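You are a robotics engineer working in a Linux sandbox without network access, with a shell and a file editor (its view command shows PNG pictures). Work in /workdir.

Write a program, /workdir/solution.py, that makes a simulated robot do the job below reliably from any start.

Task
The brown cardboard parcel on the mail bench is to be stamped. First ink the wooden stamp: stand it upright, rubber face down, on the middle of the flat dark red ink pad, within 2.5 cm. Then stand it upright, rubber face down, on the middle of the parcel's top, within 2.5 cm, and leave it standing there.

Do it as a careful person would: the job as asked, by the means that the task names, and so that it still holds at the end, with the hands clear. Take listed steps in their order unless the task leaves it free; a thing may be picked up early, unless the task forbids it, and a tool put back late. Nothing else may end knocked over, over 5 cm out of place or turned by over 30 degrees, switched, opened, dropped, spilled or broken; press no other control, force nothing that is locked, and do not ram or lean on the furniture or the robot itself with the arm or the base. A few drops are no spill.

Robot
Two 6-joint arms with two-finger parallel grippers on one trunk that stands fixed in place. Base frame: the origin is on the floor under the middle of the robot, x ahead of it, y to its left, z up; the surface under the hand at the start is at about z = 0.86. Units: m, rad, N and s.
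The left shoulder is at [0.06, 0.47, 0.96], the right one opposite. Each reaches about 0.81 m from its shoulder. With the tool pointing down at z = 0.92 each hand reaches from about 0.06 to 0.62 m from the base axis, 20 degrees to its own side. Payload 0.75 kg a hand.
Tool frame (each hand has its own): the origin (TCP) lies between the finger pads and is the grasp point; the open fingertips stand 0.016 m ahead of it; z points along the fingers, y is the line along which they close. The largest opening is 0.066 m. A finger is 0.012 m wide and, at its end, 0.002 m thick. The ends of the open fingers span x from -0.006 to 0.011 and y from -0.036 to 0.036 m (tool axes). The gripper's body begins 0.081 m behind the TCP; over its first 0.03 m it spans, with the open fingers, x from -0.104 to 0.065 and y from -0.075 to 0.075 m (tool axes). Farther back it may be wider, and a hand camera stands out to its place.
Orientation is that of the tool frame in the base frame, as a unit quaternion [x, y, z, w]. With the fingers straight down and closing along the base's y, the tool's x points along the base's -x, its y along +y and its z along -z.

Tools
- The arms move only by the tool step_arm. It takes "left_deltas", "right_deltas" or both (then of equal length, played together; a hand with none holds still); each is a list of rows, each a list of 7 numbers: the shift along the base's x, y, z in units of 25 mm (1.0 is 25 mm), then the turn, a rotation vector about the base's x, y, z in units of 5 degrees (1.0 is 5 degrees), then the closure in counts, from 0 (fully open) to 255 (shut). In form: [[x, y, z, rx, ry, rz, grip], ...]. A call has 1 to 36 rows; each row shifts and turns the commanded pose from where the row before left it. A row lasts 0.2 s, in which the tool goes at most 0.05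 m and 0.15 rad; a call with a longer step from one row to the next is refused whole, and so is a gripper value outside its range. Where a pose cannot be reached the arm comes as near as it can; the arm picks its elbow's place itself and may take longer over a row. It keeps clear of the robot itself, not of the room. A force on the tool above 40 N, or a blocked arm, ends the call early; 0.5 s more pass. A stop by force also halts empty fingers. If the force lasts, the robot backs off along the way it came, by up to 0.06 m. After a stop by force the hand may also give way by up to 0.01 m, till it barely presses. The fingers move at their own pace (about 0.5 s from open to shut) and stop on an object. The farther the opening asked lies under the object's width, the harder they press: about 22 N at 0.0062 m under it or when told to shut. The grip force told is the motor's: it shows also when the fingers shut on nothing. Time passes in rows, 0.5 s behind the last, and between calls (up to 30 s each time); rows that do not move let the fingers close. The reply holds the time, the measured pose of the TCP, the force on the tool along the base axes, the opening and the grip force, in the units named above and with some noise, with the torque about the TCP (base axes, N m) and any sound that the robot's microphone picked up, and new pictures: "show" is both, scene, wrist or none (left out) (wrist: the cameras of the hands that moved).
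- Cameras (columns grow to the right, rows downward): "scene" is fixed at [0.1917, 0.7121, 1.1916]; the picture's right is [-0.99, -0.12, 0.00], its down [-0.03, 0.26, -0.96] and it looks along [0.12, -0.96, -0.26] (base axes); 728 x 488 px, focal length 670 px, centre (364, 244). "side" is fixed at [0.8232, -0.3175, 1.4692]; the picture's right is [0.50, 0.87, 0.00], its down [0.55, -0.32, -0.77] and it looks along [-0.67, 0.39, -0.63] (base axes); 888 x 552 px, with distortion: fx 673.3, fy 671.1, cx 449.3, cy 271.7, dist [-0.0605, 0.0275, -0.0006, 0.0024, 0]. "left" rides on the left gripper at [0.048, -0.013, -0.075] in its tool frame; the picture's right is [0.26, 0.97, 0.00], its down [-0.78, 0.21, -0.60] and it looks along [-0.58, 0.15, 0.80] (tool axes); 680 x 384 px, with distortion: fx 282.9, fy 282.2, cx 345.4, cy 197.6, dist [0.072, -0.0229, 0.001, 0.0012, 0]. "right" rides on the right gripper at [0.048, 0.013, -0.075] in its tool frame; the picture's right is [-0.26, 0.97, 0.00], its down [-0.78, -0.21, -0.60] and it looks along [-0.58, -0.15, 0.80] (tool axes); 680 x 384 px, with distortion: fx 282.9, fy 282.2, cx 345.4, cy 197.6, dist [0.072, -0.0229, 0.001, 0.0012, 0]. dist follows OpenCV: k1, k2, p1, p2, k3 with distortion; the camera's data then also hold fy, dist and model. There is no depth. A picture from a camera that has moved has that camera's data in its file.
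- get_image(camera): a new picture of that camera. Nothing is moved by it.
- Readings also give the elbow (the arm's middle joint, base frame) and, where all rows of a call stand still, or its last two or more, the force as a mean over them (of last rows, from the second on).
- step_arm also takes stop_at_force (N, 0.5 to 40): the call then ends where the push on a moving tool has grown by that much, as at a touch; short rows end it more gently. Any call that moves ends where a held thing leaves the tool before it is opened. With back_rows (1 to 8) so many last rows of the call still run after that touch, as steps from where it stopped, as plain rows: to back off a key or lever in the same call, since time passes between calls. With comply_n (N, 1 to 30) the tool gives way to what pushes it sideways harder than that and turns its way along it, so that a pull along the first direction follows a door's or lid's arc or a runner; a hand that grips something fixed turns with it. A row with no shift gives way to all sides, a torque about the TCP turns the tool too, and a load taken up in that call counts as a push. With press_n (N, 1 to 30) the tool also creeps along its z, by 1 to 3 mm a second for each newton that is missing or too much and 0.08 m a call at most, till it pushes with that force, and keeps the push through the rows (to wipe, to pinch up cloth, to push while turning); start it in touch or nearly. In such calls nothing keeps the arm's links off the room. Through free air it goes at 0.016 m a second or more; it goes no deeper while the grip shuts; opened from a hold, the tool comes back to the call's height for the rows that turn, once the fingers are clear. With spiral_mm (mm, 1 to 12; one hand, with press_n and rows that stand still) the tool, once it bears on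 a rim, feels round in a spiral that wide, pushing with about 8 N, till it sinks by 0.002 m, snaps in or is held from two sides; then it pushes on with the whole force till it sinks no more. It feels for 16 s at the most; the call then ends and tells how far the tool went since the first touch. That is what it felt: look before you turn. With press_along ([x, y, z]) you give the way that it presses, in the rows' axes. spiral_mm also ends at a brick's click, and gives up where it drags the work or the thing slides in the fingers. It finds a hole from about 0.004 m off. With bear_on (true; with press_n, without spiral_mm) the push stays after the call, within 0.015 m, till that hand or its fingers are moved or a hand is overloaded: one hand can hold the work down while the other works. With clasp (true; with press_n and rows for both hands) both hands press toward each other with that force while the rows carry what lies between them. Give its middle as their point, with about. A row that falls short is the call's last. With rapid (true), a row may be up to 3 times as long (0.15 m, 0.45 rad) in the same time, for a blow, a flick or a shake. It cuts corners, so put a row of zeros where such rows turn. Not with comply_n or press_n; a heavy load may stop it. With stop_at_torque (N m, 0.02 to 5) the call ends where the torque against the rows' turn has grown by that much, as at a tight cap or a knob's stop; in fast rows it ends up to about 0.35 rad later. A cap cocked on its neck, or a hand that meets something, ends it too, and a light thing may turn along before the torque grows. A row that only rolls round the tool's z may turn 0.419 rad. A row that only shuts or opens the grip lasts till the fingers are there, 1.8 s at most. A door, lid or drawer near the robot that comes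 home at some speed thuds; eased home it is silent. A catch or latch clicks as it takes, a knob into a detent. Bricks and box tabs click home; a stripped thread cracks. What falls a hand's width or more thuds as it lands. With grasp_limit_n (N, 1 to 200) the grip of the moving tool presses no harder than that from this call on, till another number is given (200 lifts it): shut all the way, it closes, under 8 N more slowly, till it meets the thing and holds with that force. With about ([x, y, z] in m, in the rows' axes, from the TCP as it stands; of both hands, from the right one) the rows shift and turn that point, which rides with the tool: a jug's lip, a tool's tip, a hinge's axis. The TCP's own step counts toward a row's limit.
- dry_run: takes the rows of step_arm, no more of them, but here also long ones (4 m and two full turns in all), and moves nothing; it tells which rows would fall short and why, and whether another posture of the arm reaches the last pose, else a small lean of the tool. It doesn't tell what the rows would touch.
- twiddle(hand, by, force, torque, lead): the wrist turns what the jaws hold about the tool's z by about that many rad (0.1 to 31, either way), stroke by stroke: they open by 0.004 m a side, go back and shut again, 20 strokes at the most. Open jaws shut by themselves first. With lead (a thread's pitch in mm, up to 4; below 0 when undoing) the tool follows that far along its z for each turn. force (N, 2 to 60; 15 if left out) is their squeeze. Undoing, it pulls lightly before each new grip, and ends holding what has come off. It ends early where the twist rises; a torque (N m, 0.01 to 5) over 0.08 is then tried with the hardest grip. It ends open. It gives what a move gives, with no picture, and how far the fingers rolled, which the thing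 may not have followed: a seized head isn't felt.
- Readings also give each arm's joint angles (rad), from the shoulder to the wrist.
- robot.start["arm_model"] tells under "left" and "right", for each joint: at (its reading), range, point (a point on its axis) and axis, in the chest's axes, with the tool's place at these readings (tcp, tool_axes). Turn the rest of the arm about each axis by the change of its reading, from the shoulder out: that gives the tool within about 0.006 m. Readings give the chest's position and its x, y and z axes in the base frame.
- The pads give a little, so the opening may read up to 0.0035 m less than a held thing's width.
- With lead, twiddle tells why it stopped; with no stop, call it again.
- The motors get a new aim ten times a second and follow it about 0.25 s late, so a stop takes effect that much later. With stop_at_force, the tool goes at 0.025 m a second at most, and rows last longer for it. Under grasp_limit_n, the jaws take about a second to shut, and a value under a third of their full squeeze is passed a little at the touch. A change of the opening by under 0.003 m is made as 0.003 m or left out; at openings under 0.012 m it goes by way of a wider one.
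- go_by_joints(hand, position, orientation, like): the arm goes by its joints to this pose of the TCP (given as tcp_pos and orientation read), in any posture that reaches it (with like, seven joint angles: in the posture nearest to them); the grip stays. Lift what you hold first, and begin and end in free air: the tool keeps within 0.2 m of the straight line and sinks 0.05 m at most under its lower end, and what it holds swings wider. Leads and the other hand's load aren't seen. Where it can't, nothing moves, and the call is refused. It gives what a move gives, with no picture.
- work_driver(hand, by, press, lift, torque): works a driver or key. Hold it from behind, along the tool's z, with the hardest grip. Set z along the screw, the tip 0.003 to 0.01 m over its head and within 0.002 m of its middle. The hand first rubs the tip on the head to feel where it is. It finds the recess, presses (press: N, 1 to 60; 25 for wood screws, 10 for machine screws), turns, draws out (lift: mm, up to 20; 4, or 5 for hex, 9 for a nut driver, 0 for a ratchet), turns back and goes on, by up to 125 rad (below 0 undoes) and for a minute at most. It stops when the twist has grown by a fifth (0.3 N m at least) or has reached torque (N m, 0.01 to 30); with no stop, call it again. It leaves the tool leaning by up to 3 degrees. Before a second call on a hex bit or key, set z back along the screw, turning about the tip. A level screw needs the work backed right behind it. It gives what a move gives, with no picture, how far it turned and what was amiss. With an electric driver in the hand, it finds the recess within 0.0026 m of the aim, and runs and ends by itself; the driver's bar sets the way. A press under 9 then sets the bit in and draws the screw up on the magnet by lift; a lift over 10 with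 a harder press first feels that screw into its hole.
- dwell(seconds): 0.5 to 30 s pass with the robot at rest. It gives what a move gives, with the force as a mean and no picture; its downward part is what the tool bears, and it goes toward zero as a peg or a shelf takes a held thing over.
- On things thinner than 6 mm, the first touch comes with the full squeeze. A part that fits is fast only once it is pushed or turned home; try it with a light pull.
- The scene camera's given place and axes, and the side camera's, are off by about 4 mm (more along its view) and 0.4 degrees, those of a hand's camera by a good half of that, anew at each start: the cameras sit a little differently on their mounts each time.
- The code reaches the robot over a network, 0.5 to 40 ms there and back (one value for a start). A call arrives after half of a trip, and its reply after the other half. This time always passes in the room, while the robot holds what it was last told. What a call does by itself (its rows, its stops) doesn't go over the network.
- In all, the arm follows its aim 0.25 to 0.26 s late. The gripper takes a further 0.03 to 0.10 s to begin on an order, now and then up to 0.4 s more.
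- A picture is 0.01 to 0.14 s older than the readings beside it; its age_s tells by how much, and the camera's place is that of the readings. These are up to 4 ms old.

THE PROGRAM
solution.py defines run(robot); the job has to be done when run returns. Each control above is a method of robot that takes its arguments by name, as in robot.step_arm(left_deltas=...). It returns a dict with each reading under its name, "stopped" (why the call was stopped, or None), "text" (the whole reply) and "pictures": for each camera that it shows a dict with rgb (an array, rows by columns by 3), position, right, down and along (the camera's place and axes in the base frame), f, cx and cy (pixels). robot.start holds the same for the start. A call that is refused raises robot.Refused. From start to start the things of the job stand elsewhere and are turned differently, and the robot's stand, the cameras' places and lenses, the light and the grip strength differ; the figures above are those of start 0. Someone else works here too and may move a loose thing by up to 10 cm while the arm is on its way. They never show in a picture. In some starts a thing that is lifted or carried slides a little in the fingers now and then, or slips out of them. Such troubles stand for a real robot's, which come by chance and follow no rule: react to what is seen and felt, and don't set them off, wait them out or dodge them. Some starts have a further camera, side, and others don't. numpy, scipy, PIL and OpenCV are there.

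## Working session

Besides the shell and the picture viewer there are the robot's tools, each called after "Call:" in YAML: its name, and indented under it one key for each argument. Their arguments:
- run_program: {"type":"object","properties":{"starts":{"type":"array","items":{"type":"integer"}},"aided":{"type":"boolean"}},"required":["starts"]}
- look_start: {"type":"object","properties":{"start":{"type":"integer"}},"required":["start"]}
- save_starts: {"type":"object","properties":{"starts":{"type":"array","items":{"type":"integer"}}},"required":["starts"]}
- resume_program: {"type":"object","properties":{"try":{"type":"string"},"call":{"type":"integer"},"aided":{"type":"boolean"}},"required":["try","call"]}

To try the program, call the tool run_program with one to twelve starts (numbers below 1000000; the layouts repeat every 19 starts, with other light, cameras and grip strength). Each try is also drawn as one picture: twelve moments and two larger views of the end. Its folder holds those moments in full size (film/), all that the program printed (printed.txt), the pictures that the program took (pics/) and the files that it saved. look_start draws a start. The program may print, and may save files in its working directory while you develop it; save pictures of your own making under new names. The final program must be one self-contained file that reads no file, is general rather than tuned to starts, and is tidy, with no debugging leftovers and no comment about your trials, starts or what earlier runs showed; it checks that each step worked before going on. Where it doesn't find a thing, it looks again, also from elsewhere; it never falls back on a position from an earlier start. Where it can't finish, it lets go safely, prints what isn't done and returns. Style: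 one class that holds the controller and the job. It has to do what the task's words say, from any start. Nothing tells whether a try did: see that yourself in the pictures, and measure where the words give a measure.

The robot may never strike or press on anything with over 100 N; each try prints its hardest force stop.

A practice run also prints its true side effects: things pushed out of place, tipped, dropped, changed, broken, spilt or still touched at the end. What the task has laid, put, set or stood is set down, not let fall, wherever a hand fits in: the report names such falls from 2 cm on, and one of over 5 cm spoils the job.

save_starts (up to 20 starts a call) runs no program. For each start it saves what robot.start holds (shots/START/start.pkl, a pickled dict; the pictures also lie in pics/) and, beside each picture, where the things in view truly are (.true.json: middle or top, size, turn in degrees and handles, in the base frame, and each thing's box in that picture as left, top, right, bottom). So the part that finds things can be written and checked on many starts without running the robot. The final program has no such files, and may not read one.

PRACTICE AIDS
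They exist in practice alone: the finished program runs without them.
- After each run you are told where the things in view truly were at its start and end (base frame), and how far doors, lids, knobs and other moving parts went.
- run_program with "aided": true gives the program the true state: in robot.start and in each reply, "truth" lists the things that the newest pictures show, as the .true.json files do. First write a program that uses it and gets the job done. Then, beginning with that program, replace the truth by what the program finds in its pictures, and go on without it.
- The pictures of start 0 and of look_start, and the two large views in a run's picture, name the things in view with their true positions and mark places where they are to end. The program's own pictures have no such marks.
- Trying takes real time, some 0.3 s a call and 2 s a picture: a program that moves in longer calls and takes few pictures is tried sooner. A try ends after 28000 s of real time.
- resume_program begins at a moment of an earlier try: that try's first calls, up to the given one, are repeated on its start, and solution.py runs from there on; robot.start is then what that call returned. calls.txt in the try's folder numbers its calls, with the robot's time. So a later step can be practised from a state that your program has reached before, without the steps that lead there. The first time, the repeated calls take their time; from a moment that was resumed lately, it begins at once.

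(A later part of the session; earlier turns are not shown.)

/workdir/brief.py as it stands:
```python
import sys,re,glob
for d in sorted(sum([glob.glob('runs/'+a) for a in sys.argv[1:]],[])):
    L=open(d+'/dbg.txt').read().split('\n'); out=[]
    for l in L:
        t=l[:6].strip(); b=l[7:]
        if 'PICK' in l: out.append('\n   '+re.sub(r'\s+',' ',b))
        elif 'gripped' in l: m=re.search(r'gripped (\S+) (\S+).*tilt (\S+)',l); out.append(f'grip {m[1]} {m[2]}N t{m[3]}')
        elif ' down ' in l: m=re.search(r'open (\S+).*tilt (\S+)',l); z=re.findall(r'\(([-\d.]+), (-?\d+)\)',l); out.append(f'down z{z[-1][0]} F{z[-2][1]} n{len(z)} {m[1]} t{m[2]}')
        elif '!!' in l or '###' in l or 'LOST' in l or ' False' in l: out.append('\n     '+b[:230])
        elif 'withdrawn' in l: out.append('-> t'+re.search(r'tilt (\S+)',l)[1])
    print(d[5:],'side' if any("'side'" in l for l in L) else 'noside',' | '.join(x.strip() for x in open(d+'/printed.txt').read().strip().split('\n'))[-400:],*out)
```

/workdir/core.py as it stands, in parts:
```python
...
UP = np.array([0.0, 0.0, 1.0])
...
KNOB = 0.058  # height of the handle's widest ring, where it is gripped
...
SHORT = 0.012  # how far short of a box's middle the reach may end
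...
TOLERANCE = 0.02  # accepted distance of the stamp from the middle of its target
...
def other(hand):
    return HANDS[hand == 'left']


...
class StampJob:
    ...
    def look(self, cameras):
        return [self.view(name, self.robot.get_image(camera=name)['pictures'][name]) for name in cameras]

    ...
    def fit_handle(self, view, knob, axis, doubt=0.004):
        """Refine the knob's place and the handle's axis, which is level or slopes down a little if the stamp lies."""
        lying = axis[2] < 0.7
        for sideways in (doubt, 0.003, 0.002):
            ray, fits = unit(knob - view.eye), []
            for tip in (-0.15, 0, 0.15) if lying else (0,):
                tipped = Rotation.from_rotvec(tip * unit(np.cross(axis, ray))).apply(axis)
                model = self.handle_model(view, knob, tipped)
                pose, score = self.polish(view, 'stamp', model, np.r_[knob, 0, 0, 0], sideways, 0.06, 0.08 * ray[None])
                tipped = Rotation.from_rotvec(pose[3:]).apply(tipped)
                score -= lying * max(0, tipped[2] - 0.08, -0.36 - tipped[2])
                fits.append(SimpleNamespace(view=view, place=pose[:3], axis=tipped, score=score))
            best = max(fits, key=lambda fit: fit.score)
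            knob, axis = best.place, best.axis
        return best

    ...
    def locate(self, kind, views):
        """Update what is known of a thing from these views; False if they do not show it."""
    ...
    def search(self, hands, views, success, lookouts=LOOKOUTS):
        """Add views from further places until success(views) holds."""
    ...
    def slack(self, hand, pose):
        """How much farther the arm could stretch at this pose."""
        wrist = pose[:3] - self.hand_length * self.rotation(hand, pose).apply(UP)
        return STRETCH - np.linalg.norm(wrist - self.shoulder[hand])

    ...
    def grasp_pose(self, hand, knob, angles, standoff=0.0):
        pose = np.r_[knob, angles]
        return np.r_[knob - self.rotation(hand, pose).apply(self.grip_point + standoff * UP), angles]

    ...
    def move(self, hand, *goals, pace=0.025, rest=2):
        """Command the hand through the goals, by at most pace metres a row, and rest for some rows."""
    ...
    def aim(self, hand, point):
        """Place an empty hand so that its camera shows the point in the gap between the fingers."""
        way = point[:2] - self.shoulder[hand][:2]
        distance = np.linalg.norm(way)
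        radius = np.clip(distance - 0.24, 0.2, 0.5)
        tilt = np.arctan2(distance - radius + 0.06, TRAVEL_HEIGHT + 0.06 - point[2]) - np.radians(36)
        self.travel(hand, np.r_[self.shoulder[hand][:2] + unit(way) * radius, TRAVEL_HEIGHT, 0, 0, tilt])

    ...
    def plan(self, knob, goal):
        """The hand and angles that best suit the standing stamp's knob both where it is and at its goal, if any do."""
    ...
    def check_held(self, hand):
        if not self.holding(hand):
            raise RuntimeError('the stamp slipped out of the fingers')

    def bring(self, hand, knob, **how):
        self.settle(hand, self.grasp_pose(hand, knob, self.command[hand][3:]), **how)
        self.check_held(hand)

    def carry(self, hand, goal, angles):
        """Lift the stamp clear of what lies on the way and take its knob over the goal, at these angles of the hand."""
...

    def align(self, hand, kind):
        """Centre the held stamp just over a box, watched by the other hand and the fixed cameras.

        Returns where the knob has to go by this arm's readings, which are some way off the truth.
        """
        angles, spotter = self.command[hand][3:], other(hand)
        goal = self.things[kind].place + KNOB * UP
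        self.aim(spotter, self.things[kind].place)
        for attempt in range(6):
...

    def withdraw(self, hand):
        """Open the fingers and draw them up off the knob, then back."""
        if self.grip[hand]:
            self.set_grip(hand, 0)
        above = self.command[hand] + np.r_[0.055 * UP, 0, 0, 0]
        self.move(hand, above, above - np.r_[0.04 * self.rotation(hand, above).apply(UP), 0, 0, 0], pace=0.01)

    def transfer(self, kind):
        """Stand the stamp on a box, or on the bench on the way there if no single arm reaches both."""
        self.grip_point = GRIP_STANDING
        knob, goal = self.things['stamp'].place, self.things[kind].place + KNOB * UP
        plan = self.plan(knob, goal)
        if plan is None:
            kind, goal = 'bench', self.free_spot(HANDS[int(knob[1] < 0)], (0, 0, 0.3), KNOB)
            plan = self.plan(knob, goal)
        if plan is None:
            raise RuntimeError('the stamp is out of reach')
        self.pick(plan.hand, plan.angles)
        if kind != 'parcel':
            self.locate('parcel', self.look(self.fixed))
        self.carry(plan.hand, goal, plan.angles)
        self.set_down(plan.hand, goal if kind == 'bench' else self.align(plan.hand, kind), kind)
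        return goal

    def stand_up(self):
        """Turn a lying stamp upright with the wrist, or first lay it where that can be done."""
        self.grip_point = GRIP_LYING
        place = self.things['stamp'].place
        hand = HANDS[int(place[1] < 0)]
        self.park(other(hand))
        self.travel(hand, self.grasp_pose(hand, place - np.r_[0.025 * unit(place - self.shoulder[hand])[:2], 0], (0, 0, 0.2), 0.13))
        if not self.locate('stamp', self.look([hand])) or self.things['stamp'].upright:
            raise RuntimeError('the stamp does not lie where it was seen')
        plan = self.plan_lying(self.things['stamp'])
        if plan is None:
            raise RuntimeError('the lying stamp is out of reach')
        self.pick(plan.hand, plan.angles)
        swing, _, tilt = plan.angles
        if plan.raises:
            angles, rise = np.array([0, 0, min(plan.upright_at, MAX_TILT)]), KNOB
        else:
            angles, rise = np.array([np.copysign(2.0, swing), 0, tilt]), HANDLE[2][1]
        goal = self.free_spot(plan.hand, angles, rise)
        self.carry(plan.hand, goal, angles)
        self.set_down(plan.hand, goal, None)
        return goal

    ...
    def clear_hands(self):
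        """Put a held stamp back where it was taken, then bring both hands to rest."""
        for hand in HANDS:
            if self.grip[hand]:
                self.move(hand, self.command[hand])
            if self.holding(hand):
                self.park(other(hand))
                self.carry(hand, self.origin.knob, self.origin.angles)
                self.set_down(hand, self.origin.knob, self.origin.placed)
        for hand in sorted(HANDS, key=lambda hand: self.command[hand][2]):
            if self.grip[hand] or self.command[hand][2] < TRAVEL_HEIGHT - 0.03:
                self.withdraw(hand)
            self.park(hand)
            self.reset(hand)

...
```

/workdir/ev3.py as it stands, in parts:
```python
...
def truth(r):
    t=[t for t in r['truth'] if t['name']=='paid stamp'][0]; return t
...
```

Call:
run_program:
  starts: [8,10,11,13,14,15,69,37,22,24]
  aided: true

```text
start 8: the program ran to its end; ended at 144 s after 95 calls; force stops 0; side effects: none; picture: runs/013_start8/film.png
truly, at the start (base frame, m): paid stamp middle [0.295, 0.084, 0.896], turned -90.0 degrees; ink pad middle [0.319, 0.262, 0.866], turned 4.0 degrees; parcel middle [0.405, -0.034, 0.895], turned 13.0 degrees; plastic card middle [0.515, 0.31, 0.861], turned -90.0 degrees; nickel coin middle [0.509, 0.42, 0.861], turned 123.0 degrees; dog tracker middle [0.58, 0.21, 0.87], turned -10.0 degrees; plastic card middle [0.59, 0.31, 0.861], turned -91.0 degrees; dime coin middle [0.51, 0.476, 0.861], turned 68.0 degrees; quarter coin middle [0.512, 0.509, 0.861], turned -90.0 degrees; penny coin middle [0.577, 0.476, 0.861], turned 119.0 degrees; colored pencil middle [0.52, -0.25, 0.864], turned -90.0 degrees; quarter coin middle [0.515, 0.557, 0.861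], turned 67.0 degrees; quarter coin middle [0.574, 0.514, 0.861], turned 1.0 degrees; phone middle [0.63, 0.12, 0.865], turned -82.0 degrees; colored pencil middle [0.56, -0.25, 0.864], turned -90.0 degrees; letter middle [0.63, -0.08, 0.861], turned -88.0 degrees
truly, at the end (base frame, m): paid stamp middle [0.407, -0.033, 0.966], turned -89.0 degrees; ink pad middle [0.319, 0.263, 0.866], turned 4.0 degrees; parcel middle [0.405, -0.034, 0.895], turned 13.0 degrees; pencil sharpener crank middle [0.57, -0.36, 0.952], turned to 0.0 degrees (shut 0.0, open 360.0); nickel coin middle [0.509, 0.42, 0.861], turned 123.0 degrees; plastic card middle [0.515, 0.31, 0.861], turned -90.0 degrees; dime coin middle [0.51, 0.476, 0.861], turned 68.0 degrees; colored pencil middle [0.52, -0.25, 0.864], turned -90.0 degrees; quarter coin middle [0.512, 0.509, 0.861], turned -90.0 degrees; colored pencil middle [0.56, -0.25, 0.864], turned -90.0 degrees; quarter coin middle [0.515, 0.557, 0.861], turned 67.0 degrees; plastic card middle [0.59, 0.31, 0.861], turned -91.0 degrees; penny coin middle [0.577, 0.476, 0.861], turned 119.0 degrees; quarter coin middle [0.574, 0.514, 0.861], turned 1.0 degrees; dog tracker middle [0.58, 0.21, 0.87], turned -10.0 degrees
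truly, parts that move: pencil sharpener crank turns from 0 (shut) to 360 (open) degrees: 0 at the start, 0 to 0 on the way, 0 at the end; stationery drawer slides from 0 (shut) to 336 (open) mm: 0 at the start, 0 to 0 on the way, 0 at the end; label drawer slides from 0 (shut) to 336 (open) mm: 0 at the start, 0 to 0 on the way, 0 at the end; gadget drawer slides from 0 (shut) to 336 (open) mm: 0 at the start, 0 to 0 on the way, 0 at the end; weather radio crank turns from 0 (shut) to 360 (open) degrees: 0 at the start, 0 to 0 on the way, 0 at the end; weather radio switch slides from 0 (shut) to 32 (open) mm: 0 at the start, 0 to 0 on the way, 0 at the end
pad true offset [2, 5] t 63.1
parcel true offset [2, 1] t 128.3
Done: the inked stamp stands on the middle of the parcel.

start 10: the program ran to its end; ended at 132 s after 82 calls; force stops 0; side effects: none; picture: runs/013_start10/film.png
truly, at the start (base frame, m): paid stamp middle [0.426, 0.164, 0.896], turned -90.0 degrees; ink pad middle [0.317, 0.193, 0.866], turned -68.0 degrees; parcel middle [0.4, -0.047, 0.895], turned -123.0 degrees; plastic card middle [0.515, 0.26, 0.861], turned -90.0 degrees; nickel coin middle [0.509, 0.37, 0.861], turned 123.0 degrees; dime coin middle [0.51, 0.426, 0.861], turned 68.0 degrees; dog tracker middle [0.58, 0.16, 0.87], turned -10.0 degrees; plastic card middle [0.59, 0.26, 0.861], turned -91.0 degrees; quarter coin middle [0.512, 0.459, 0.861], turned -90.0 degrees; stationery drawer middle [0.386, 0.195, 0.735], slid to 0.0 (shut 0.0, open 0.336); penny coin middle [0.577, 0.426, 0.861], turned 119.0 degrees; quarter coin middle [0.515, 0.507, 0.861], turned 67.0 degrees; quarter coin middle [0.574, 0.464, 0.861], turned 1.0 degrees; gadget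 drawer middle [0.386, -0.215, 0.735], slid to 0.0 (shut 0.0, open 0.336); phone middle [0.63, 0.07, 0.865], turned -82.0 degrees; colored pencil middle [0.52, -0.3, 0.864], turned -90.0 degrees
truly, at the end (base frame, m): paid stamp middle [0.399, -0.047, 0.966], turned -110.0 degrees; ink pad middle [0.316, 0.193, 0.866], turned -68.0 degrees; parcel middle [0.4, -0.047, 0.895], turned -123.0 degrees; pencil sharpener crank middle [0.57, -0.41, 0.952], turned to 0.0 degrees (shut 0.0, open 360.0); nickel coin middle [0.509, 0.37, 0.861], turned 123.0 degrees; dime coin middle [0.51, 0.426, 0.861], turned 68.0 degrees; colored pencil middle [0.52, -0.3, 0.864], turned -90.0 degrees; quarter coin middle [0.512, 0.459, 0.861], turned -90.0 degrees; plastic card middle [0.515, 0.26, 0.861], turned -90.0 degrees; quarter coin middle [0.515, 0.507, 0.861], turned 67.0 degrees; colored pencil middle [0.56, -0.3, 0.864], turned -90.0 degrees; penny coin middle [0.577, 0.426, 0.861], turned 119.0 degrees; quarter coin middle [0.574, 0.464, 0.861], turned 1.0 degrees; penny coin middle [0.577, 0.508, 0.861], turned 45.0 degrees; plastic card middle [0.59, 0.26, 0.861], turned -91.0 degrees; gadget drawer middle [0.386, -0.215, 0.735], slid to 0.0 (shut 0.0, open 0.336)
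truly, parts that move: stationery drawer slides from 0 (shut) to 336 (open) mm: 0 at the start, 0 to 0 on the way, 0 at the end; gadget drawer slides from 0 (shut) to 336 (open) mm: 0 at the start, 0 to 0 on the way, 0 at the end; pencil sharpener crank turns from 0 (shut) to 360 (open) degrees: 0 at the start, 0 to 0 on the way, 0 at the end; weather radio crank turns from 0 (shut) to 360 (open) degrees: 0 at the start, 0 to 0 on the way, 0 at the end; weather radio switch slides from 0 (shut) to 32 (open) mm: 0 at the start, 0 to 0 on the way, 0 at the end
pad true offset [0, 1] t 57.2
parcel true offset [-1, 0] t 116.2
Done: the inked stamp stands on the middle of the parcel.

start 11: the program ran to its end; ended at 169 s after 115 calls; force stops 1, the hardest at 40 N; side effects: none; picture: runs/013_start11/film.png
truly, at the start (base frame, m): paid stamp middle [0.252, 0.051, 0.896], turned -90.0 degrees; ink pad middle [0.296, 0.177, 0.866], turned -2.0 degrees; parcel middle [0.383, -0.164, 0.895], turned -52.0 degrees; colored pencil middle [0.52, -0.25, 0.864], turned -90.0 degrees; gadget drawer middle [0.386, -0.165, 0.735], slid to 0.0 (shut 0.0, open 0.336); plastic card middle [0.515, 0.31, 0.861], turned -90.0 degrees; stationery drawer middle [0.386, 0.245, 0.735], slid to 0.0 (shut 0.0, open 0.336); colored pencil middle [0.56, -0.25, 0.864], turned -90.0 degrees; dog tracker middle [0.58, 0.21, 0.87], turned -10.0 degrees; pencil sharpener crank middle [0.57, -0.36, 0.952], turned to 0.0 degrees (shut 0.0, open 360.0); letter middle [0.63, -0.08, 0.861], turned -88.0 degrees; phone middle [0.63, 0.12, 0.865], turned -82.0 degrees; plastic card middle [0.59, 0.31, 0.861], turned -91.0 degrees
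truly, at the end (base frame, m): paid stamp middle [0.383, -0.164, 0.966], turned -101.0 degrees; ink pad middle [0.296, 0.177, 0.866], turned -2.0 degrees; parcel middle [0.383, -0.164, 0.895], turned -52.0 degrees; pencil sharpener crank middle [0.57, -0.36, 0.952], turned to 0.0 degrees (shut 0.0, open 360.0); nickel coin middle [0.509, 0.42, 0.861], turned 123.0 degrees; plastic card middle [0.515, 0.31, 0.861], turned -90.0 degrees; dime coin middle [0.51, 0.476, 0.861], turned 68.0 degrees; colored pencil middle [0.52, -0.25, 0.864], turned -90.0 degrees; quarter coin middle [0.512, 0.509, 0.861], turned -90.0 degrees; quarter coin middle [0.516, 0.556, 0.861], turned 67.0 degrees; colored pencil middle [0.56, -0.25, 0.864], turned -90.0 degrees; plastic card middle [0.59, 0.31, 0.861], turned -91.0 degrees; penny coin middle [0.577, 0.476, 0.861], turned 119.0 degrees; dog tracker middle [0.58, 0.21, 0.87], turned -10.0 degrees; quarter coin middle [0.574, 0.514, 0.861], turned 1.0 degrees
truly, parts that move: gadget drawer slides from 0 (shut) to 336 (open) mm: 0 at the start, 0 to 0 on the way, 0 at the end; stationery drawer slides from 0 (shut) to 336 (open) mm: 0 at the start, 0 to 0 on the way, 0 at the end; pencil sharpener crank turns from 0 (shut) to 360 (open) degrees: 0 at the start, 0 to 0 on the way, 0 at the end; weather radio crank turns from 0 (shut) to 360 (open) degrees: 0 at the start, 0 to 0 on the way, 0 at the end
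pad true offset [1, 0] t 67.1
parcel true offset [0, 0] t 150.6
Done: the inked stamp stands on the middle of the parcel.

start 13: the program ran to its end; ended at 150 s after 93 calls; force stops 0; side effects: none; picture: runs/013_start13/film.png
truly, at the start (base frame, m): paid stamp middle [0.241, -0.008, 0.896], turned -90.0 degrees; ink pad middle [0.357, 0.291, 0.866], turned -27.0 degrees; parcel middle [0.405, -0.038, 0.895], turned 117.0 degrees; plastic card middle [0.515, 0.26, 0.861], turned -90.0 degrees; nickel coin middle [0.509, 0.37, 0.861], turned 123.0 degrees; dime coin middle [0.51, 0.426, 0.861], turned 68.0 degrees; plastic card middle [0.59, 0.26, 0.861], turned -91.0 degrees; penny coin middle [0.577, 0.426, 0.861], turned 119.0 degrees; dog tracker middle [0.58, 0.16, 0.87], turned -10.0 degrees; quarter coin middle [0.574, 0.464, 0.861], turned 1.0 degrees; stationery drawer middle [0.386, 0.195, 0.735], slid to 0.0 (shut 0.0, open 0.336); gadget drawer middle [0.386, -0.215, 0.735], slid to 0.0 (shut 0.0, open 0.336); colored pencil middle [0.52, -0.3, 0.864], turned -90.0 degrees; phone middle [0.63, 0.07, 0.865], turned -82.0 degrees; coin counter clear button middle [0.757, 0.405, 0.945], slid to -0.0 (shut 0.0, open 0.002); coin counter count button middle [0.757, 0.455, 0.945], slid to -0.0 (shut 0.0, open 0.002)
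truly, at the end (base frame, m): paid stamp middle [0.405, -0.037, 0.966], turned -76.0 degrees; ink pad middle [0.356, 0.291, 0.866], turned -27.0 degrees; parcel middle [0.405, -0.038, 0.895], turned 117.0 degrees; pencil sharpener crank middle [0.57, -0.41, 0.952], turned to 0.0 degrees (shut 0.0, open 360.0); nickel coin middle [0.509, 0.37, 0.861], turned 123.0 degrees; colored pencil middle [0.52, -0.3, 0.864], turned -90.0 degrees; plastic card middle [0.515, 0.26, 0.861], turned -90.0 degrees; colored pencil middle [0.56, -0.3, 0.864], turned -90.0 degrees; plastic card middle [0.59, 0.26, 0.861], turned -91.0 degrees; gadget drawer middle [0.386, -0.215, 0.735], slid to 0.0 (shut 0.0, open 0.336); stationery drawer middle [0.386, 0.195, 0.735], slid to 0.0 (shut 0.0, open 0.336)
truly, parts that move: stationery drawer slides from 0 (shut) to 336 (open) mm: 0 at the start, 0 to 0 on the way, 0 at the end; gadget drawer slides from 0 (shut) to 336 (open) mm: 0 at the start, 0 to 0 on the way, 0 at the end; coin counter clear button slides from 0 (shut) to 2 (open) mm: -0 at the start, -0 to -0 on the way, -0 at the end; coin counter count button slides from 0 (shut) to 2 (open) mm: -0 at the start, -0 to -0 on the way, -0 at the end; pencil sharpener crank turns from 0 (shut) to 360 (open) degrees: 0 at the start, 0 to 0 on the way, 0 at the end; battery tester test button slides from 0 (shut) to 2 (open) mm: -0 at the start, -0 to -0 on the way, -0 at the end; weather radio crank turns from 0 (shut) to 360 (open) degrees: 0 at the start, 0 to 0 on the way, 0 at the end; weather radio switch slides from 0 (shut) to 32 (open) mm: 0 at the start, 0 to 0 on the way, 0 at the end
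pad true offset [1, 1] t 68.0
parcel true offset [0, 1] t 134.2
Done: the inked stamp stands on the middle of the parcel.

start 14: the program ran to its end; ended at 159 s after 107 calls; force stops 0; side effects: none; picture: runs/013_start14/film.png
truly, at the start (base frame, m): paid stamp middle [0.299, -0.008, 0.896], turned -90.0 degrees; ink pad middle [0.399, 0.236, 0.866], turned -7.0 degrees; parcel middle [0.423, -0.024, 0.895], turned 63.0 degrees; plastic card middle [0.515, 0.26, 0.861], turned -90.0 degrees; dog tracker middle [0.58, 0.16, 0.87], turned -10.0 degrees; nickel coin middle [0.509, 0.37, 0.861], turned 123.0 degrees; stationery drawer middle [0.386, 0.195, 0.735], slid to 0.0 (shut 0.0, open 0.336); plastic card middle [0.59, 0.26, 0.861], turned -91.0 degrees; dime coin middle [0.51, 0.426, 0.861], turned 68.0 degrees; gadget drawer middle [0.386, -0.215, 0.735], slid to 0.0 (shut 0.0, open 0.336); colored pencil middle [0.52, -0.3, 0.864], turned -90.0 degrees; quarter coin middle [0.512, 0.459, 0.861], turned -90.0 degrees; phone middle [0.63, 0.07, 0.865], turned -82.0 degrees; letter middle [0.63, -0.13, 0.861], turned -88.0 degrees; penny coin middle [0.577, 0.426, 0.861], turned 119.0 degrees; colored pencil middle [0.56, -0.3, 0.864], turned -90.0 degrees
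truly, at the end (base frame, m): paid stamp middle [0.422, -0.024, 0.966], turned -80.0 degrees; ink pad middle [0.399, 0.236, 0.866], turned -7.0 degrees; parcel middle [0.423, -0.024, 0.895], turned 63.0 degrees; pencil sharpener crank middle [0.57, -0.41, 0.952], turned to 0.0 degrees (shut 0.0, open 360.0); nickel coin middle [0.509, 0.37, 0.861], turned 123.0 degrees; dime coin middle [0.51, 0.426, 0.861], turned 68.0 degrees; quarter coin middle [0.512, 0.459, 0.861], turned -90.0 degrees; colored pencil middle [0.52, -0.3, 0.864], turned -90.0 degrees; plastic card middle [0.515, 0.26, 0.861], turned -90.0 degrees; quarter coin middle [0.515, 0.507, 0.861], turned 67.0 degrees; colored pencil middle [0.56, -0.3, 0.864], turned -90.0 degrees; penny coin middle [0.577, 0.426, 0.861], turned 119.0 degrees; quarter coin middle [0.574, 0.464, 0.861], turned 1.0 degrees; penny coin middle [0.577, 0.508, 0.861], turned 45.0 degrees; plastic card middle [0.59, 0.26, 0.861], turned -91.0 degrees; gadget drawer middle [0.386, -0.215, 0.735], slid to 0.0 (shut 0.0, open 0.336)
truly, parts that move: stationery drawer slides from 0 (shut) to 336 (open) mm: 0 at the start, 0 to 0 on the way, 0 at the end; gadget drawer slides from 0 (shut) to 336 (open) mm: 0 at the start, 0 to 0 on the way, 0 at the end; pencil sharpener crank turns from 0 (shut) to 360 (open) degrees: 0 at the start, 0 to 0 on the way, 0 at the end; coin counter clear button slides from 0 (shut) to 2 (open) mm: -0 at the start, -0 to -0 on the way, -0 at the end; weather radio crank turns from 0 (shut) to 360 (open) degrees: 0 at the start, 0 to 0 on the way, 0 at the end; weather radio switch slides from 0 (shut) to 32 (open) mm: 0 at the start, 0 to 0 on the way, 0 at the end
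pad true offset [2, 2] t 73.9
parcel true offset [-1, 0] t 142.8
Done: the inked stamp stands on the middle of the parcel.

start 15: the program ran to its end; ended at 162 s after 111 calls; force stops 0; side effects: none; picture: runs/013_start15/film.png
truly, at the start (base frame, m): paid stamp middle [0.412, 0.11, 0.896], turned -90.0 degrees; ink pad middle [0.395, 0.272, 0.866], turned 131.0 degrees; parcel middle [0.458, -0.041, 0.895], turned -49.0 degrees; nickel coin middle [0.559, 0.37, 0.861], turned 123.0 degrees; dime coin middle [0.56, 0.426, 0.861], turned 68.0 degrees; plastic card middle [0.565, 0.26, 0.861], turned -90.0 degrees; quarter coin middle [0.562, 0.459, 0.861], turned -90.0 degrees; quarter coin middle [0.565, 0.507, 0.861], turned 67.0 degrees; penny coin middle [0.627, 0.426, 0.861], turned 119.0 degrees; quarter coin middle [0.624, 0.464, 0.861], turned 1.0 degrees; plastic card middle [0.64, 0.26, 0.861], turned -91.0 degrees; penny coin middle [0.627, 0.508, 0.861], turned 45.0 degrees; dog tracker middle [0.63, 0.16, 0.87], turned -10.0 degrees; alkaline battery middle [0.577, 0.624, 0.867], turned -101.0 degrees; stationery drawer middle [0.436, 0.195, 0.735], slid to 0.0 (shut 0.0, open 0.336); battery tester test button middle [0.67, 0.616, 0.883], slid to -0.0 (shut 0.0, open 0.002)
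truly, at the end (base frame, m): paid stamp middle [0.459, -0.04, 0.966], turned -96.0 degrees; ink pad middle [0.395, 0.271, 0.866], turned 131.0 degrees; parcel middle [0.458, -0.041, 0.895], turned -49.0 degrees; nickel coin middle [0.559, 0.37, 0.861], turned 123.0 degrees; pencil sharpener crank middle [0.62, -0.41, 0.952], turned to 0.0 degrees (shut 0.0, open 360.0); dime coin middle [0.56, 0.426, 0.861], turned 68.0 degrees; quarter coin middle [0.562, 0.459, 0.861], turned -90.0 degrees; colored pencil middle [0.57, -0.3, 0.864], turned -90.0 degrees; plastic card middle [0.565, 0.26, 0.861], turned -90.0 degrees; quarter coin middle [0.565, 0.507, 0.861], turned 67.0 degrees; colored pencil middle [0.61, -0.3, 0.864], turned -90.0 degrees
truly, parts that move: stationery drawer slides from 0 (shut) to 336 (open) mm: 0 at the start, 0 to 0 on the way, 0 at the end; battery tester test button slides from 0 (shut) to 2 (open) mm: -0 at the start, -0 to -0 on the way, -0 at the end; gadget drawer slides from 0 (shut) to 336 (open) mm: 0 at the start, 0 to 0 on the way, 0 at the end; pencil sharpener crank turns from 0 (shut) to 360 (open) degrees: 0 at the start, 0 to 0 on the way, 0 at the end; weather radio crank turns from 0 (shut) to 360 (open) degrees: 0 at the start, 0 to 0 on the way, 0 at the end; weather radio switch slides from 0 (shut) to 32 (open) mm: 0 at the start, 0 to 0 on the way, 0 at the end
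pad true offset [3, -2] t 63.8
parcel true offset [1, 1] t 145.4
Done: the inked stamp stands on the middle of the parcel.

start 69: the program ran to its end; ended at 168 s after 116 calls; force stops 4, the hardest at 40 N; side effects: none; picture: runs/013_start69/film.png
truly, at the start (base frame, m): paid stamp middle [0.452, 0.016, 0.896], turned -90.0 degrees; ink pad middle [0.409, 0.236, 0.866], turned -9.0 degrees; parcel middle [0.39, -0.226, 0.895], turned -1.0 degrees; plastic card middle [0.515, 0.26, 0.861], turned -90.0 degrees; dog tracker middle [0.58, 0.16, 0.87], turned -10.0 degrees; nickel coin middle [0.509, 0.37, 0.861], turned 123.0 degrees; plastic card middle [0.59, 0.26, 0.861], turned -91.0 degrees; colored pencil middle [0.52, -0.3, 0.864], turned -90.0 degrees; phone middle [0.63, 0.07, 0.865], turned -82.0 degrees; colored pencil middle [0.56, -0.3, 0.864], turned -90.0 degrees; letter middle [0.63, -0.13, 0.861], turned -88.0 degrees; quarter coin middle [0.512, 0.459, 0.861], turned -90.0 degrees; pencil sharpener crank middle [0.57, -0.41, 0.952], turned to 0.0 degrees (shut 0.0, open 360.0)
truly, at the end (base frame, m): paid stamp middle [0.391, -0.224, 0.966], turned -105.0 degrees; ink pad middle [0.408, 0.236, 0.866], turned -9.0 degrees; parcel middle [0.39, -0.226, 0.895], turned -1.0 degrees; pencil sharpener crank middle [0.57, -0.41, 0.952], turned to 0.0 degrees (shut 0.0, open 360.0); nickel coin middle [0.509, 0.37, 0.861], turned 123.0 degrees; colored pencil middle [0.52, -0.3, 0.864], turned -90.0 degrees; plastic card middle [0.515, 0.26, 0.861], turned -90.0 degrees; colored pencil middle [0.56, -0.3, 0.864], turned -90.0 degrees; plastic card middle [0.59, 0.26, 0.861], turned -91.0 degrees; gadget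 drawer middle [0.386, -0.215, 0.735], slid to 0.0 (shut 0.0, open 0.336)
truly, parts that move: pencil sharpener crank turns from 0 (shut) to 360 (open) degrees: 0 at the start, 0 to 0 on the way, 0 at the end; weather radio crank turns from 0 (shut) to 360 (open) degrees: 0 at the start, 0 to 0 on the way, 0 at the end; coin counter clear button slides from 0 (shut) to 2 (open) mm: -0 at the start, -0 to -0 on the way, -0 at the end; coin counter count button slides from 0 (shut) to 2 (open) mm: -0 at the start, -0 to -0 on the way, -0 at the end; coin counter drawer slides from 0 (shut) to 70 (open) mm: 0 at the start, 0 to 0 on the way, 0 at the end; gadget drawer slides from 0 (shut) to 336 (open) mm: 0 at the start, 0 to 0 on the way, 0 at the end; stationery drawer slides from 0 (shut) to 336 (open) mm: 0 at the start, 0 to 0 on the way, 0 at the end
pad true offset [1, 2] t 70.5
parcel true offset [1, 2] t 151.4
Done: the inked stamp stands on the middle of the parcel.

start 37: the program ran to its end; ended at 154 s after 95 calls; force stops 0; side effects: none; picture: runs/013_start37/film.png
truly, at the start (base frame, m): paid stamp middle [0.366, -0.011, 0.896], turned -90.0 degrees; ink pad middle [0.417, 0.267, 0.866], turned -47.0 degrees; parcel middle [0.399, -0.189, 0.895], turned -123.0 degrees; colored pencil middle [0.52, -0.25, 0.864], turned -90.0 degrees; colored pencil middle [0.56, -0.25, 0.864], turned -90.0 degrees; plastic card middle [0.515, 0.31, 0.861], turned -90.0 degrees; dog tracker middle [0.58, 0.21, 0.87], turned -10.0 degrees; pencil sharpener crank middle [0.57, -0.36, 0.952], turned to 0.0 degrees (shut 0.0, open 360.0); letter middle [0.63, -0.08, 0.861], turned -88.0 degrees; phone middle [0.63, 0.12, 0.865],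 turned -82.0 degrees
truly, at the end (base frame, m): paid stamp middle [0.4, -0.188, 0.966], turned -95.0 degrees; ink pad middle [0.418, 0.266, 0.866], turned -47.0 degrees; parcel middle [0.399, -0.189, 0.895], turned -123.0 degrees; pencil sharpener crank middle [0.57, -0.36, 0.952], turned to 0.0 degrees (shut 0.0, open 360.0); nickel coin middle [0.509, 0.42, 0.861], turned 123.0 degrees; plastic card middle [0.515, 0.31, 0.861], turned -90.0 degrees; dime coin middle [0.51, 0.476, 0.861], turned 68.0 degrees; quarter coin middle [0.512, 0.509, 0.861], turned -90.0 degrees; colored pencil middle [0.52, -0.25, 0.864], turned -90.0 degrees; quarter coin middle [0.516, 0.556, 0.861], turned 67.0 degrees; colored pencil middle [0.56, -0.25, 0.864], turned -90.0 degrees; penny coin middle [0.577, 0.476, 0.861], turned 119.0 degrees; plastic card middle [0.59, 0.31, 0.861], turned -91.0 degrees; quarter coin middle [0.574, 0.514, 0.861], turned 1.0 degrees; dog tracker middle [0.58, 0.21, 0.87], turned -10.0 degrees
truly, parts that move: pencil sharpener crank turns from 0 (shut) to 360 (open) degrees: 0 at the start, 0 to 0 on the way, 0 at the end; weather radio crank turns from 0 (shut) to 360 (open) degrees: 0 at the start, 0 to 0 on the way, 0 at the end; stationery drawer slides from 0 (shut) to 336 (open) mm: 0 at the start, 0 to 0 on the way, 0 at the end; gadget drawer slides from 0 (shut) to 336 (open) mm: 0 at the start, 0 to 0 on the way, 0 at the end; weather radio switch slides from 0 (shut) to 32 (open) mm: 0 at the start, 0 to 0 on the way, 0 at the end
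pad true offset [2, 3] t 67.0
parcel true offset [1, 1] t 136.6
Done: the inked stamp stands on the middle of the parcel.

start 22: the program ran to its end; ended at 162 s after 104 calls; force stops 1, the hardest at 40 N; side effects: none; picture: runs/013_start22/film.png
truly, at the start (base frame, m): paid stamp middle [0.479, -0.062, 0.896], turned -90.0 degrees; ink pad middle [0.364, 0.151, 0.866], turned 135.0 degrees; parcel middle [0.395, -0.243, 0.895], turned -106.0 degrees; plastic card middle [0.515, 0.16, 0.861], turned -90.0 degrees; dog tracker middle [0.58, 0.06, 0.87], turned -10.0 degrees; nickel coin middle [0.509, 0.27, 0.861], turned 123.0 degrees; plastic card middle [0.59, 0.16, 0.861], turned -91.0 degrees; dime coin middle [0.51, 0.326, 0.861], turned 68.0 degrees; quarter coin middle [0.512, 0.359, 0.861], turned -90.0 degrees; phone middle [0.63, -0.03, 0.865], turned -82.0 degrees; gadget drawer middle [0.386, -0.315, 0.735], slid to 0.0 (shut 0.0, open 0.336); penny coin middle [0.577, 0.326, 0.861], turned 119.0 degrees; colored pencil middle [0.52, -0.4, 0.864], turned -90.0 degrees
truly, at the end (base frame, m): paid stamp middle [0.394, -0.243, 0.966], turned -115.0 degrees; ink pad middle [0.365, 0.15, 0.866], turned 135.0 degrees; parcel middle [0.395, -0.243, 0.895], turned -106.0 degrees; quarter coin middle [0.512, 0.359, 0.861], turned -90.0 degrees; dime coin middle [0.51, 0.326, 0.861], turned 68.0 degrees; quarter coin middle [0.515, 0.407, 0.861], turned 67.0 degrees; colored pencil middle [0.52, -0.4, 0.864], turned -90.0 degrees; nickel coin middle [0.509, 0.27, 0.861], turned 123.0 degrees; pencil sharpener crank middle [0.57, -0.51, 0.952], turned to 0.0 degrees (shut 0.0, open 360.0); colored pencil middle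 [0.56, -0.4, 0.864], turned -90.0 degrees; alkaline battery middle [0.527, 0.524, 0.867], turned -101.0 degrees; quarter coin middle [0.574, 0.364, 0.861], turned 1.0 degrees; penny coin middle [0.577, 0.408, 0.861], turned 45.0 degrees; penny coin middle [0.577, 0.326, 0.861], turned 119.0 degrees; gadget drawer middle [0.386, -0.315, 0.735], slid to 0.0 (shut 0.0, open 0.336); plastic card middle [0.515, 0.16, 0.861], turned -90.0 degrees
truly, parts that move: gadget drawer slides from 0 (shut) to 336 (open) mm: 0 at the start, 0 to 0 on the way, 0 at the end; label drawer slides from 0 (shut) to 336 (open) mm: 0 at the start, 0 to 0 on the way, 0 at the end; weather radio crank turns from 0 (shut) to 360 (open) degrees: 0 at the start, 0 to 0 on the way, 0 at the end; pencil sharpener crank turns from 0 (shut) to 360 (open) degrees: 0 at the start, 0 to 0 on the way, 0 at the end; stationery drawer slides from 0 (shut) to 336 (open) mm: 0 at the start, 0 to 0 on the way, 0 at the end
pad true offset [4, -3] t 75.6
parcel true offset [-1, 0] t 144.9
Done: the inked stamp stands on the middle of the parcel.

start 24: the program ran to its end; ended at 169 s after 113 calls; force stops 0; side effects: none; picture: runs/013_start24/film.png
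truly, at the start (base frame, m): paid stamp middle [0.495, -0.018, 0.896], turned -90.0 degrees; ink pad middle [0.331, 0.135, 0.866], turned -53.0 degrees; parcel middle [0.454, -0.183, 0.895], turned -109.0 degrees; stationery drawer middle [0.436, 0.195, 0.735], slid to 0.0 (shut 0.0, open 0.336); plastic card middle [0.565, 0.26, 0.861], turned -90.0 degrees; gadget drawer middle [0.436, -0.215, 0.735], slid to 0.0 (shut 0.0, open 0.336); dog tracker middle [0.63, 0.16, 0.87], turned -10.0 degrees; colored pencil middle [0.57, -0.3, 0.864], turned -90.0 degrees
truly, at the end (base frame, m): paid stamp middle [0.455, -0.183, 0.966], turned -124.0 degrees; ink pad middle [0.331, 0.135, 0.866], turned -53.0 degrees; parcel middle [0.454, -0.183, 0.895], turned -109.0 degrees; nickel coin middle [0.559, 0.37, 0.861], turned 123.0 degrees; dime coin middle [0.56, 0.426, 0.861], turned 68.0 degrees; quarter coin middle [0.562, 0.459, 0.861], turned -90.0 degrees; pencil sharpener crank middle [0.62, -0.41, 0.952], turned to 0.0 degrees (shut 0.0, open 360.0); plastic card middle [0.565, 0.26, 0.861], turned -90.0 degrees; colored pencil middle [0.57, -0.3, 0.864], turned -90.0 degrees; quarter coin middle [0.566, 0.506, 0.861], turned 67.0 degrees; colored pencil middle [0.61, -0.3, 0.864], turned -90.0 degrees
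truly, parts that move: stationery drawer slides from 0 (shut) to 336 (open) mm: 0 at the start, 0 to 0 on the way, 0 at the end; gadget drawer slides from 0 (shut) to 336 (open) mm: 0 at the start, 0 to 0 on the way, 0 at the end; pencil sharpener crank turns from 0 (shut) to 360 (open) degrees: 0 at the start, 0 to 0 on the way, 0 at the end; weather radio crank turns from 0 (shut) to 360 (open) degrees: 0 at the start, 0 to 0 on the way, 0 at the end
pad true offset [2, -1] t 71.5
parcel true offset [1, 0] t 152.8
Done: the inked stamp stands on the middle of the parcel.
```

```bash
cd /workdir && python brief.py '013_*' | sed 's/pad true.*parcel\.//' | cut -c1-170; grep -h "true-read" runs/013_start*/dbg.txt | awk '{print $(NF-2)}' | sort -n | uniq -c | tail -8
```

```text
013_start10 noside  
   #2 PICK left [0. 0. 8.] grip 0.0241 25.3N t1 down z0.5 F15 n10 0.0241 t0 -> t0 
   #42 PICK left [ 0. 0. 26.] grip 0.0234 24.7N t2 down z-0.7 F11 n7 0.0238 t0 -> t0
013_start11 side  
   #2 PICK left [0. 0. 8.] grip 0.0256 33.0N t2 down z-0.1 F14 n13 0.0253 t1 -> t0 
   #51 PICK right [ 0. 0. 42.] grip 0.025 32.5N t3 
     #82 !! ['stopped in row 4 (right hand): the force on the tool passed its limit at 40 N (the readings are from after the stop); the commanded pose is now the measured
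013_start13 noside  
   #2 PICK left [0. 0. 8.] grip 0.0241 26.1N t2 down z-0.7 F11 n12 0.0241 t2 -> t0 
   #46 PICK left [ 0. 0. 28.] grip 0.0246 26.0N t3 down z1.1 F10 n14 0.0241 t1 -> t0
013_start14 noside  
   #2 PICK left [0. 0. 8.] grip 0.0237 32.5N t2 down z-1.2 F12 n15 0.0237 t1 -> t0 
   #55 PICK left [ 0. 0. 28.] grip 0.025 33.7N t0 down z-0.7 F11 n13 0.0246 t0 -> t0
013_start15 noside  
   #2 PICK left [0. 0. 8.] grip 0.0255 20.6N t0 
     #13   locate parcel False down z-0.8 F14 n14 0.0253 t0 -> t0 
   #46 PICK left [ 0. 0. 36.] grip 0.0257 21.1N t0 down z1.1 F10 n14 0.0252 t0 -> t0
013_start22 noside  
   #2 PICK left [ 0. 0. 36.] grip 0.0255 32.1N t4 
     #27 !! ['stopped in row 4 (left hand): the force on the tool passed its limit at 40 N (the readings are from after the stop); the commanded pose is now the measured 
   #55 PICK right [ 0. 0. 44.] grip 0.0261 33.7N t2 down z0.4 F12 n10 0.0255 t2 -> t0
013_start24 noside  
   #2 PICK left [ 0. 0. 30.] grip 0.0258 32.9N t2 down z0.2 F12 n9 0.0258 t1 -> t0 
   #51 PICK right [ 0. 0. 36.] grip 0.0252 32.9N t1 down z-0.6 F14 n16 0.025 t3 -> t0
013_start37 noside  
   #2 PICK left [0. 0. 8.] grip 0.0246 32.9N t2 down z-1.7 F16 n10 0.0246 t2 -> t0 
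   #45 PICK left [ 0. 0. 64.] grip 0.0254 33.2N t0 down z0.7 F10 n11 0.0254 t1 -> t0
013_start69 noside  
   #2 PICK left [ 0. 0. 18.] grip 0.0271 24.3N t0 
     #18   locate parcel False down z-2.5 F12 n14 0.0271 t1 -> t0 
   #54 PICK left [ 0. 0. 70.] grip 0.0269 23.3N t2 down z0.3 F10 n10 0.0267 t0 
     #103 !! ['stopped in row 9 (left hand): the force on the tool passed its limit at 40 N (the readings are from after the stop); the commanded pose is now the measured
     #104 !! ['stopped in row 3 (left hand): the force on the tool passed its limit at 40 N (the readings are from after the stop); the commanded pose is now the measured
     #105 !! ['stopped in row 3 (left hand): the force on the tool passed its limit at 40 N (the readings are from after the stop); the commanded pose is now the measured
     #106 !! ['stopped in row 4 (left hand): the force on the tool passed its limit at 40 N (the readings are from after the stop); the commanded pose is now the measured
013_start8 noside  
   #2 PICK left [0. 0. 8.] grip 0.0254 24.9N t2 
     #16   locate parcel False down z-1.3 F12 n12 0.0253 t2 -> t0 
   #47 PICK left [ 0. 0. 28.] grip 0.0253 25.3N t1 down z3.6 F10 n12 0.0257 t5 -> t0
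     23 1
     25 2
     13 3
      7 4
      5 5
      1 6
      1 8
      1 9
```

```bash
cd /workdir && cp core.py core_v3.py && python - <<'E'
s=open('core.py').read()
def rep(a,b,n=1):
    global s
    assert s.count(a)==n,(a,s.count(a)); s=s.replace(a,b)
rep("tipped[2] - 0.08, -0.36 - tipped[2]","tipped[2] - 0.2, -0.4 - tipped[2]")
a=s.index("    def align"); b=s.index("    def withdraw")
s=s[:a]+'''    def sight_goal(self, hand, kind, goal):
        """Correct where the held knob has to go, by the other hand's camera and the fixed ones.

        The goal is in terms of this arm's readings, which are some way off the truth.
        """
        spotter, before = other(hand), self.things[kind].place
        lookouts = before + np.array([(0, 0.07, 0), (0, -0.07, 0), (0.08, 0, 0), (-0.08, 0, 0)])
        if not self.search([spotter], self.look(self.fixed + [spotter]), lambda seen: self.locate(kind, seen), lookouts):
            raise RuntimeError(f'the {kind} is not in sight')
        box, knob = self.things[kind], self.knob(hand)
        if np.linalg.norm(box.place - before) > 0.025:
            goal = box.place + KNOB * UP
        handles = [self.fit_handle(fit.view, fit.place + KNOB * UP + knob - goal, UP, 0.012) for fit in box.fits]
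        offset = self.offset(kind, [fit for fit in handles if fit.score > 0.3], knob - goal, (0.015, 0.015, 0.006))
        return goal if offset is None else knob - offset

    def put_on(self, hand, kind):
        """Centre the held stamp over a box and lower it, until it is seen to rest on the box's middle."""
        angles, goal = self.command[hand][3:], self.things[kind].place + KNOB * UP
        self.aim(other(hand), self.things[kind].place)
        resting = False
        for attempt in range(10):
            goal = self.sight_goal(hand, kind, goal)
            miss = np.linalg.norm((self.knob(hand) - goal)[:2])
            short = -self.slack(hand, self.grasp_pose(hand, goal + 0.02 * UP, angles))
            if resting and miss < TOLERANCE:
                return
            if short > SHORT + 0.002:
                raise RuntimeError(f'the {kind} is out of reach of the {hand} arm')
            if attempt and not resting and miss < 0.005 + max(0, short + 0.004) + 0.001 * attempt:
                resting = self.lower(hand, goal)
                continue
            if resting or miss > 0.03:
                self.carry(hand, goal, angles)
                self.aim(other(hand), self.things[kind].place)
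            self.bring(hand, goal + 0.022 * UP, within=0.003)
            resting = False
        raise RuntimeError(f'the stamp could not be centred on the {kind}')

    def lower(self, hand, goal):
        """Lower the stamp in small steps until it is borne; False if nothing meets it."""
        if self.knob(hand)[2] > goal[2] + 0.035:
            self.bring(hand, goal + 0.025 * UP, within=0.005)
        friction = []
        for _ in range(40):
            before = self.knob(hand)
            drift = np.clip((goal - before)[:2] / 2, -0.002, 0.002) * (before[2] > goal[2] + 0.003)
            self.move(hand, self.command[hand] + np.r_[drift, -0.003, 0, 0, 0], rest=1)
            self.check_held(hand)
            push, gap = self.reply[hand + '_force'][2], self.knob(hand)[2] - goal[2]
            if before[2] - self.knob(hand)[2] > 0.0015:
                friction.append(push)
            elif push > max(6, np.median(friction or [14])) + (3.5 if gap < 0.008 else 7):
                self.move(hand, self.command[hand] + [0, 0, 0.004, 0, 0, 0], rest=1)
                return True
            if gap < -0.025:
                break
        return False

    def set_down(self, hand, goal, angles):
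        """Take the held stamp to a place that need not be met exactly, and let go once it is borne there."""
        self.carry(hand, goal, angles)
        if not self.lower(hand, goal):
            raise RuntimeError('there is nothing under the stamp')
        self.withdraw(hand)

'''+s[b:]
rep("""        self.carry(plan.hand, goal, plan.angles)
        self.set_down(plan.hand, goal if kind == 'bench' else self.align(plan.hand, kind), kind)
        return goal
""","""        if kind == 'bench':
            self.set_down(plan.hand, goal, plan.angles)
        else:
            self.carry(plan.hand, goal, plan.angles)
            self.put_on(plan.hand, kind)
            self.withdraw(plan.hand)
        self.placed = kind
        return goal if kind == 'bench' else self.things[kind].place + KNOB * UP
""")
rep("""        self.carry(plan.hand, goal, angles)
        self.set_down(plan.hand, goal, None)
""","""        self.set_down(plan.hand, goal, angles)
""")
rep("""                self.carry(hand, self.origin.knob, self.origin.angles)
                self.set_down(hand, self.origin.knob, self.origin.placed)
""","""                self.set_down(hand, self.origin.knob, self.origin.angles)
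                self.placed = self.origin.placed
""")
open('core.py','w').write(s)
E
sed -n '/def transfer/,$p' core.py
```

```text
    def transfer(self, kind):
        """Stand the stamp on a box, or on the bench on the way there if no single arm reaches both."""
        self.grip_point = GRIP_STANDING
        knob, goal = self.things['stamp'].place, self.things[kind].place + KNOB * UP
        plan = self.plan(knob, goal)
        if plan is None:
            kind, goal = 'bench', self.free_spot(HANDS[int(knob[1] < 0)], (0, 0, 0.3), KNOB)
            plan = self.plan(knob, goal)
        if plan is None:
            raise RuntimeError('the stamp is out of reach')
        self.pick(plan.hand, plan.angles)
        if kind != 'parcel':
            self.locate('parcel', self.look(self.fixed))
        if kind == 'bench':
            self.set_down(plan.hand, goal, plan.angles)
        else:
            self.carry(plan.hand, goal, plan.angles)
            self.put_on(plan.hand, kind)
            self.withdraw(plan.hand)
        self.placed = kind
        return goal if kind == 'bench' else self.things[kind].place + KNOB * UP

    def stand_up(self):
        """Turn a lying stamp upright with the wrist, or first lay it where that can be done."""
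        self.grip_point = GRIP_LYING
        place = self.things['stamp'].place
        hand = HANDS[int(place[1] < 0)]
        self.park(other(hand))
        self.travel(hand, self.grasp_pose(hand, place - np.r_[0.025 * unit(place - self.shoulder[hand])[:2], 0], (0, 0, 0.2), 0.13))
        if not self.locate('stamp', self.look([hand])) or self.things['stamp'].upright:
            raise RuntimeError('the stamp does not lie where it was seen')
        plan = self.plan_lying(self.things['stamp'])
        if plan is None:
            raise RuntimeError('the lying stamp is out of reach')
        self.pick(plan.hand, plan.angles)
        swing, _, tilt = plan.angles
        if plan.raises:
            angles, rise = np.array([0, 0, min(plan.upright_at, MAX_TILT)]), KNOB
        else:
            angles, rise = np.array([np.copysign(2.0, swing), 0, tilt]), HANDLE[2][1]
        goal = self.free_spot(plan.hand, angles, rise)
        self.set_down(plan.hand, goal, angles)
        return goal

    def stands_on(self, kind):
        """Whether the stamp was set down on a box and stands upright on its middle, judged in views that show both."""
        def offset():
            stamp = self.things['stamp']
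            guess = np.r_[(stamp.place - self.things[kind].place)[:2], 0]
            return self.offset(kind, stamp.fits, guess, (0.03, 0.03, 0.001))

        if self.placed != kind or self.things['stamp'].on != kind:
            return False
        seen_together = offset() is not None or self.search(
            HANDS, [], lambda seen: self.locate(kind, seen) and self.locate('stamp', seen) and offset() is not None)
        return seen_together and self.things['stamp'].upright and np.linalg.norm(offset()[:2]) < TOLERANCE

    def clear_hands(self):
        """Put a held stamp back where it was taken, then bring both hands to rest."""
        for hand in HANDS:
            if self.grip[hand]:
                self.move(hand, self.command[hand])
            if self.holding(hand):
                self.park(other(hand))
                self.set_down(hand, self.origin.knob, self.origin.angles)
                self.placed = self.origin.placed
        for hand in sorted(HANDS, key=lambda hand: self.command[hand][2]):
            if self.grip[hand] or self.command[hand][2] < TRAVEL_HEIGHT - 0.03:
                self.withdraw(hand)
            self.park(hand)
            self.reset(hand)

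    # The job

    def advance(self, views):
        """Look, then do the next step. Returns where the stamp was taken, or None once the job is done."""
        self.survey(views)
        stamp = self.things['stamp']
        if not stamp.upright or (self.placed is None and stamp.on != 'parcel'):
            self.inked = False  # a stamp that has fallen is inked afresh
        if not stamp.upright:
            return self.stand_up()
        self.inked = self.inked or self.stands_on('pad')
        if self.inked and self.stands_on('parcel'):
            return None
        return self.transfer('parcel' if self.inked else 'pad')

    def run(self):
        views = [self.view(name, picture) for name, picture in self.robot.start['pictures'].items()]
        place, upset, done = np.r_[LOOKOUTS[2], BENCH], True, False
        for attempt in range(14):
            try:
                if not attempt:
                    for hand in HANDS:
                        self.reset(hand)
                else:
                    if upset:
                        self.clear_hands()
                    for hand in sorted(HANDS, key=lambda hand: self.command[hand][2]):
                        self.aim(hand, place - 0.03 * UP)
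                    views = self.look(self.fixed + list(HANDS))
                place, upset = self.advance(views), False
            except (RuntimeError, self.robot.Refused) as setback:
                print('Setback:', setback)
                lowest = min(HANDS, key=lambda hand: self.command[hand][2])
                if self.command[lowest][2] < TRAVEL_HEIGHT - 0.01:
                    place = np.r_[self.knob(lowest)[:2], BENCH + KNOB]
                upset = True
            if place is None:
                done = True
                break
        for _ in range(3):
            try:
                self.clear_hands()
                break
            except (RuntimeError, self.robot.Refused) as setback:
                print('The hands are not clear:', setback)
        if done:
            print('Done: the inked stamp stands on the middle of the parcel.')
        else:
            print('Not done: the stamp', 'does not stand on the parcel.' if self.inked else 'is not inked, and the parcel not stamped.')


def run(robot):
    StampJob(robot).run()
```

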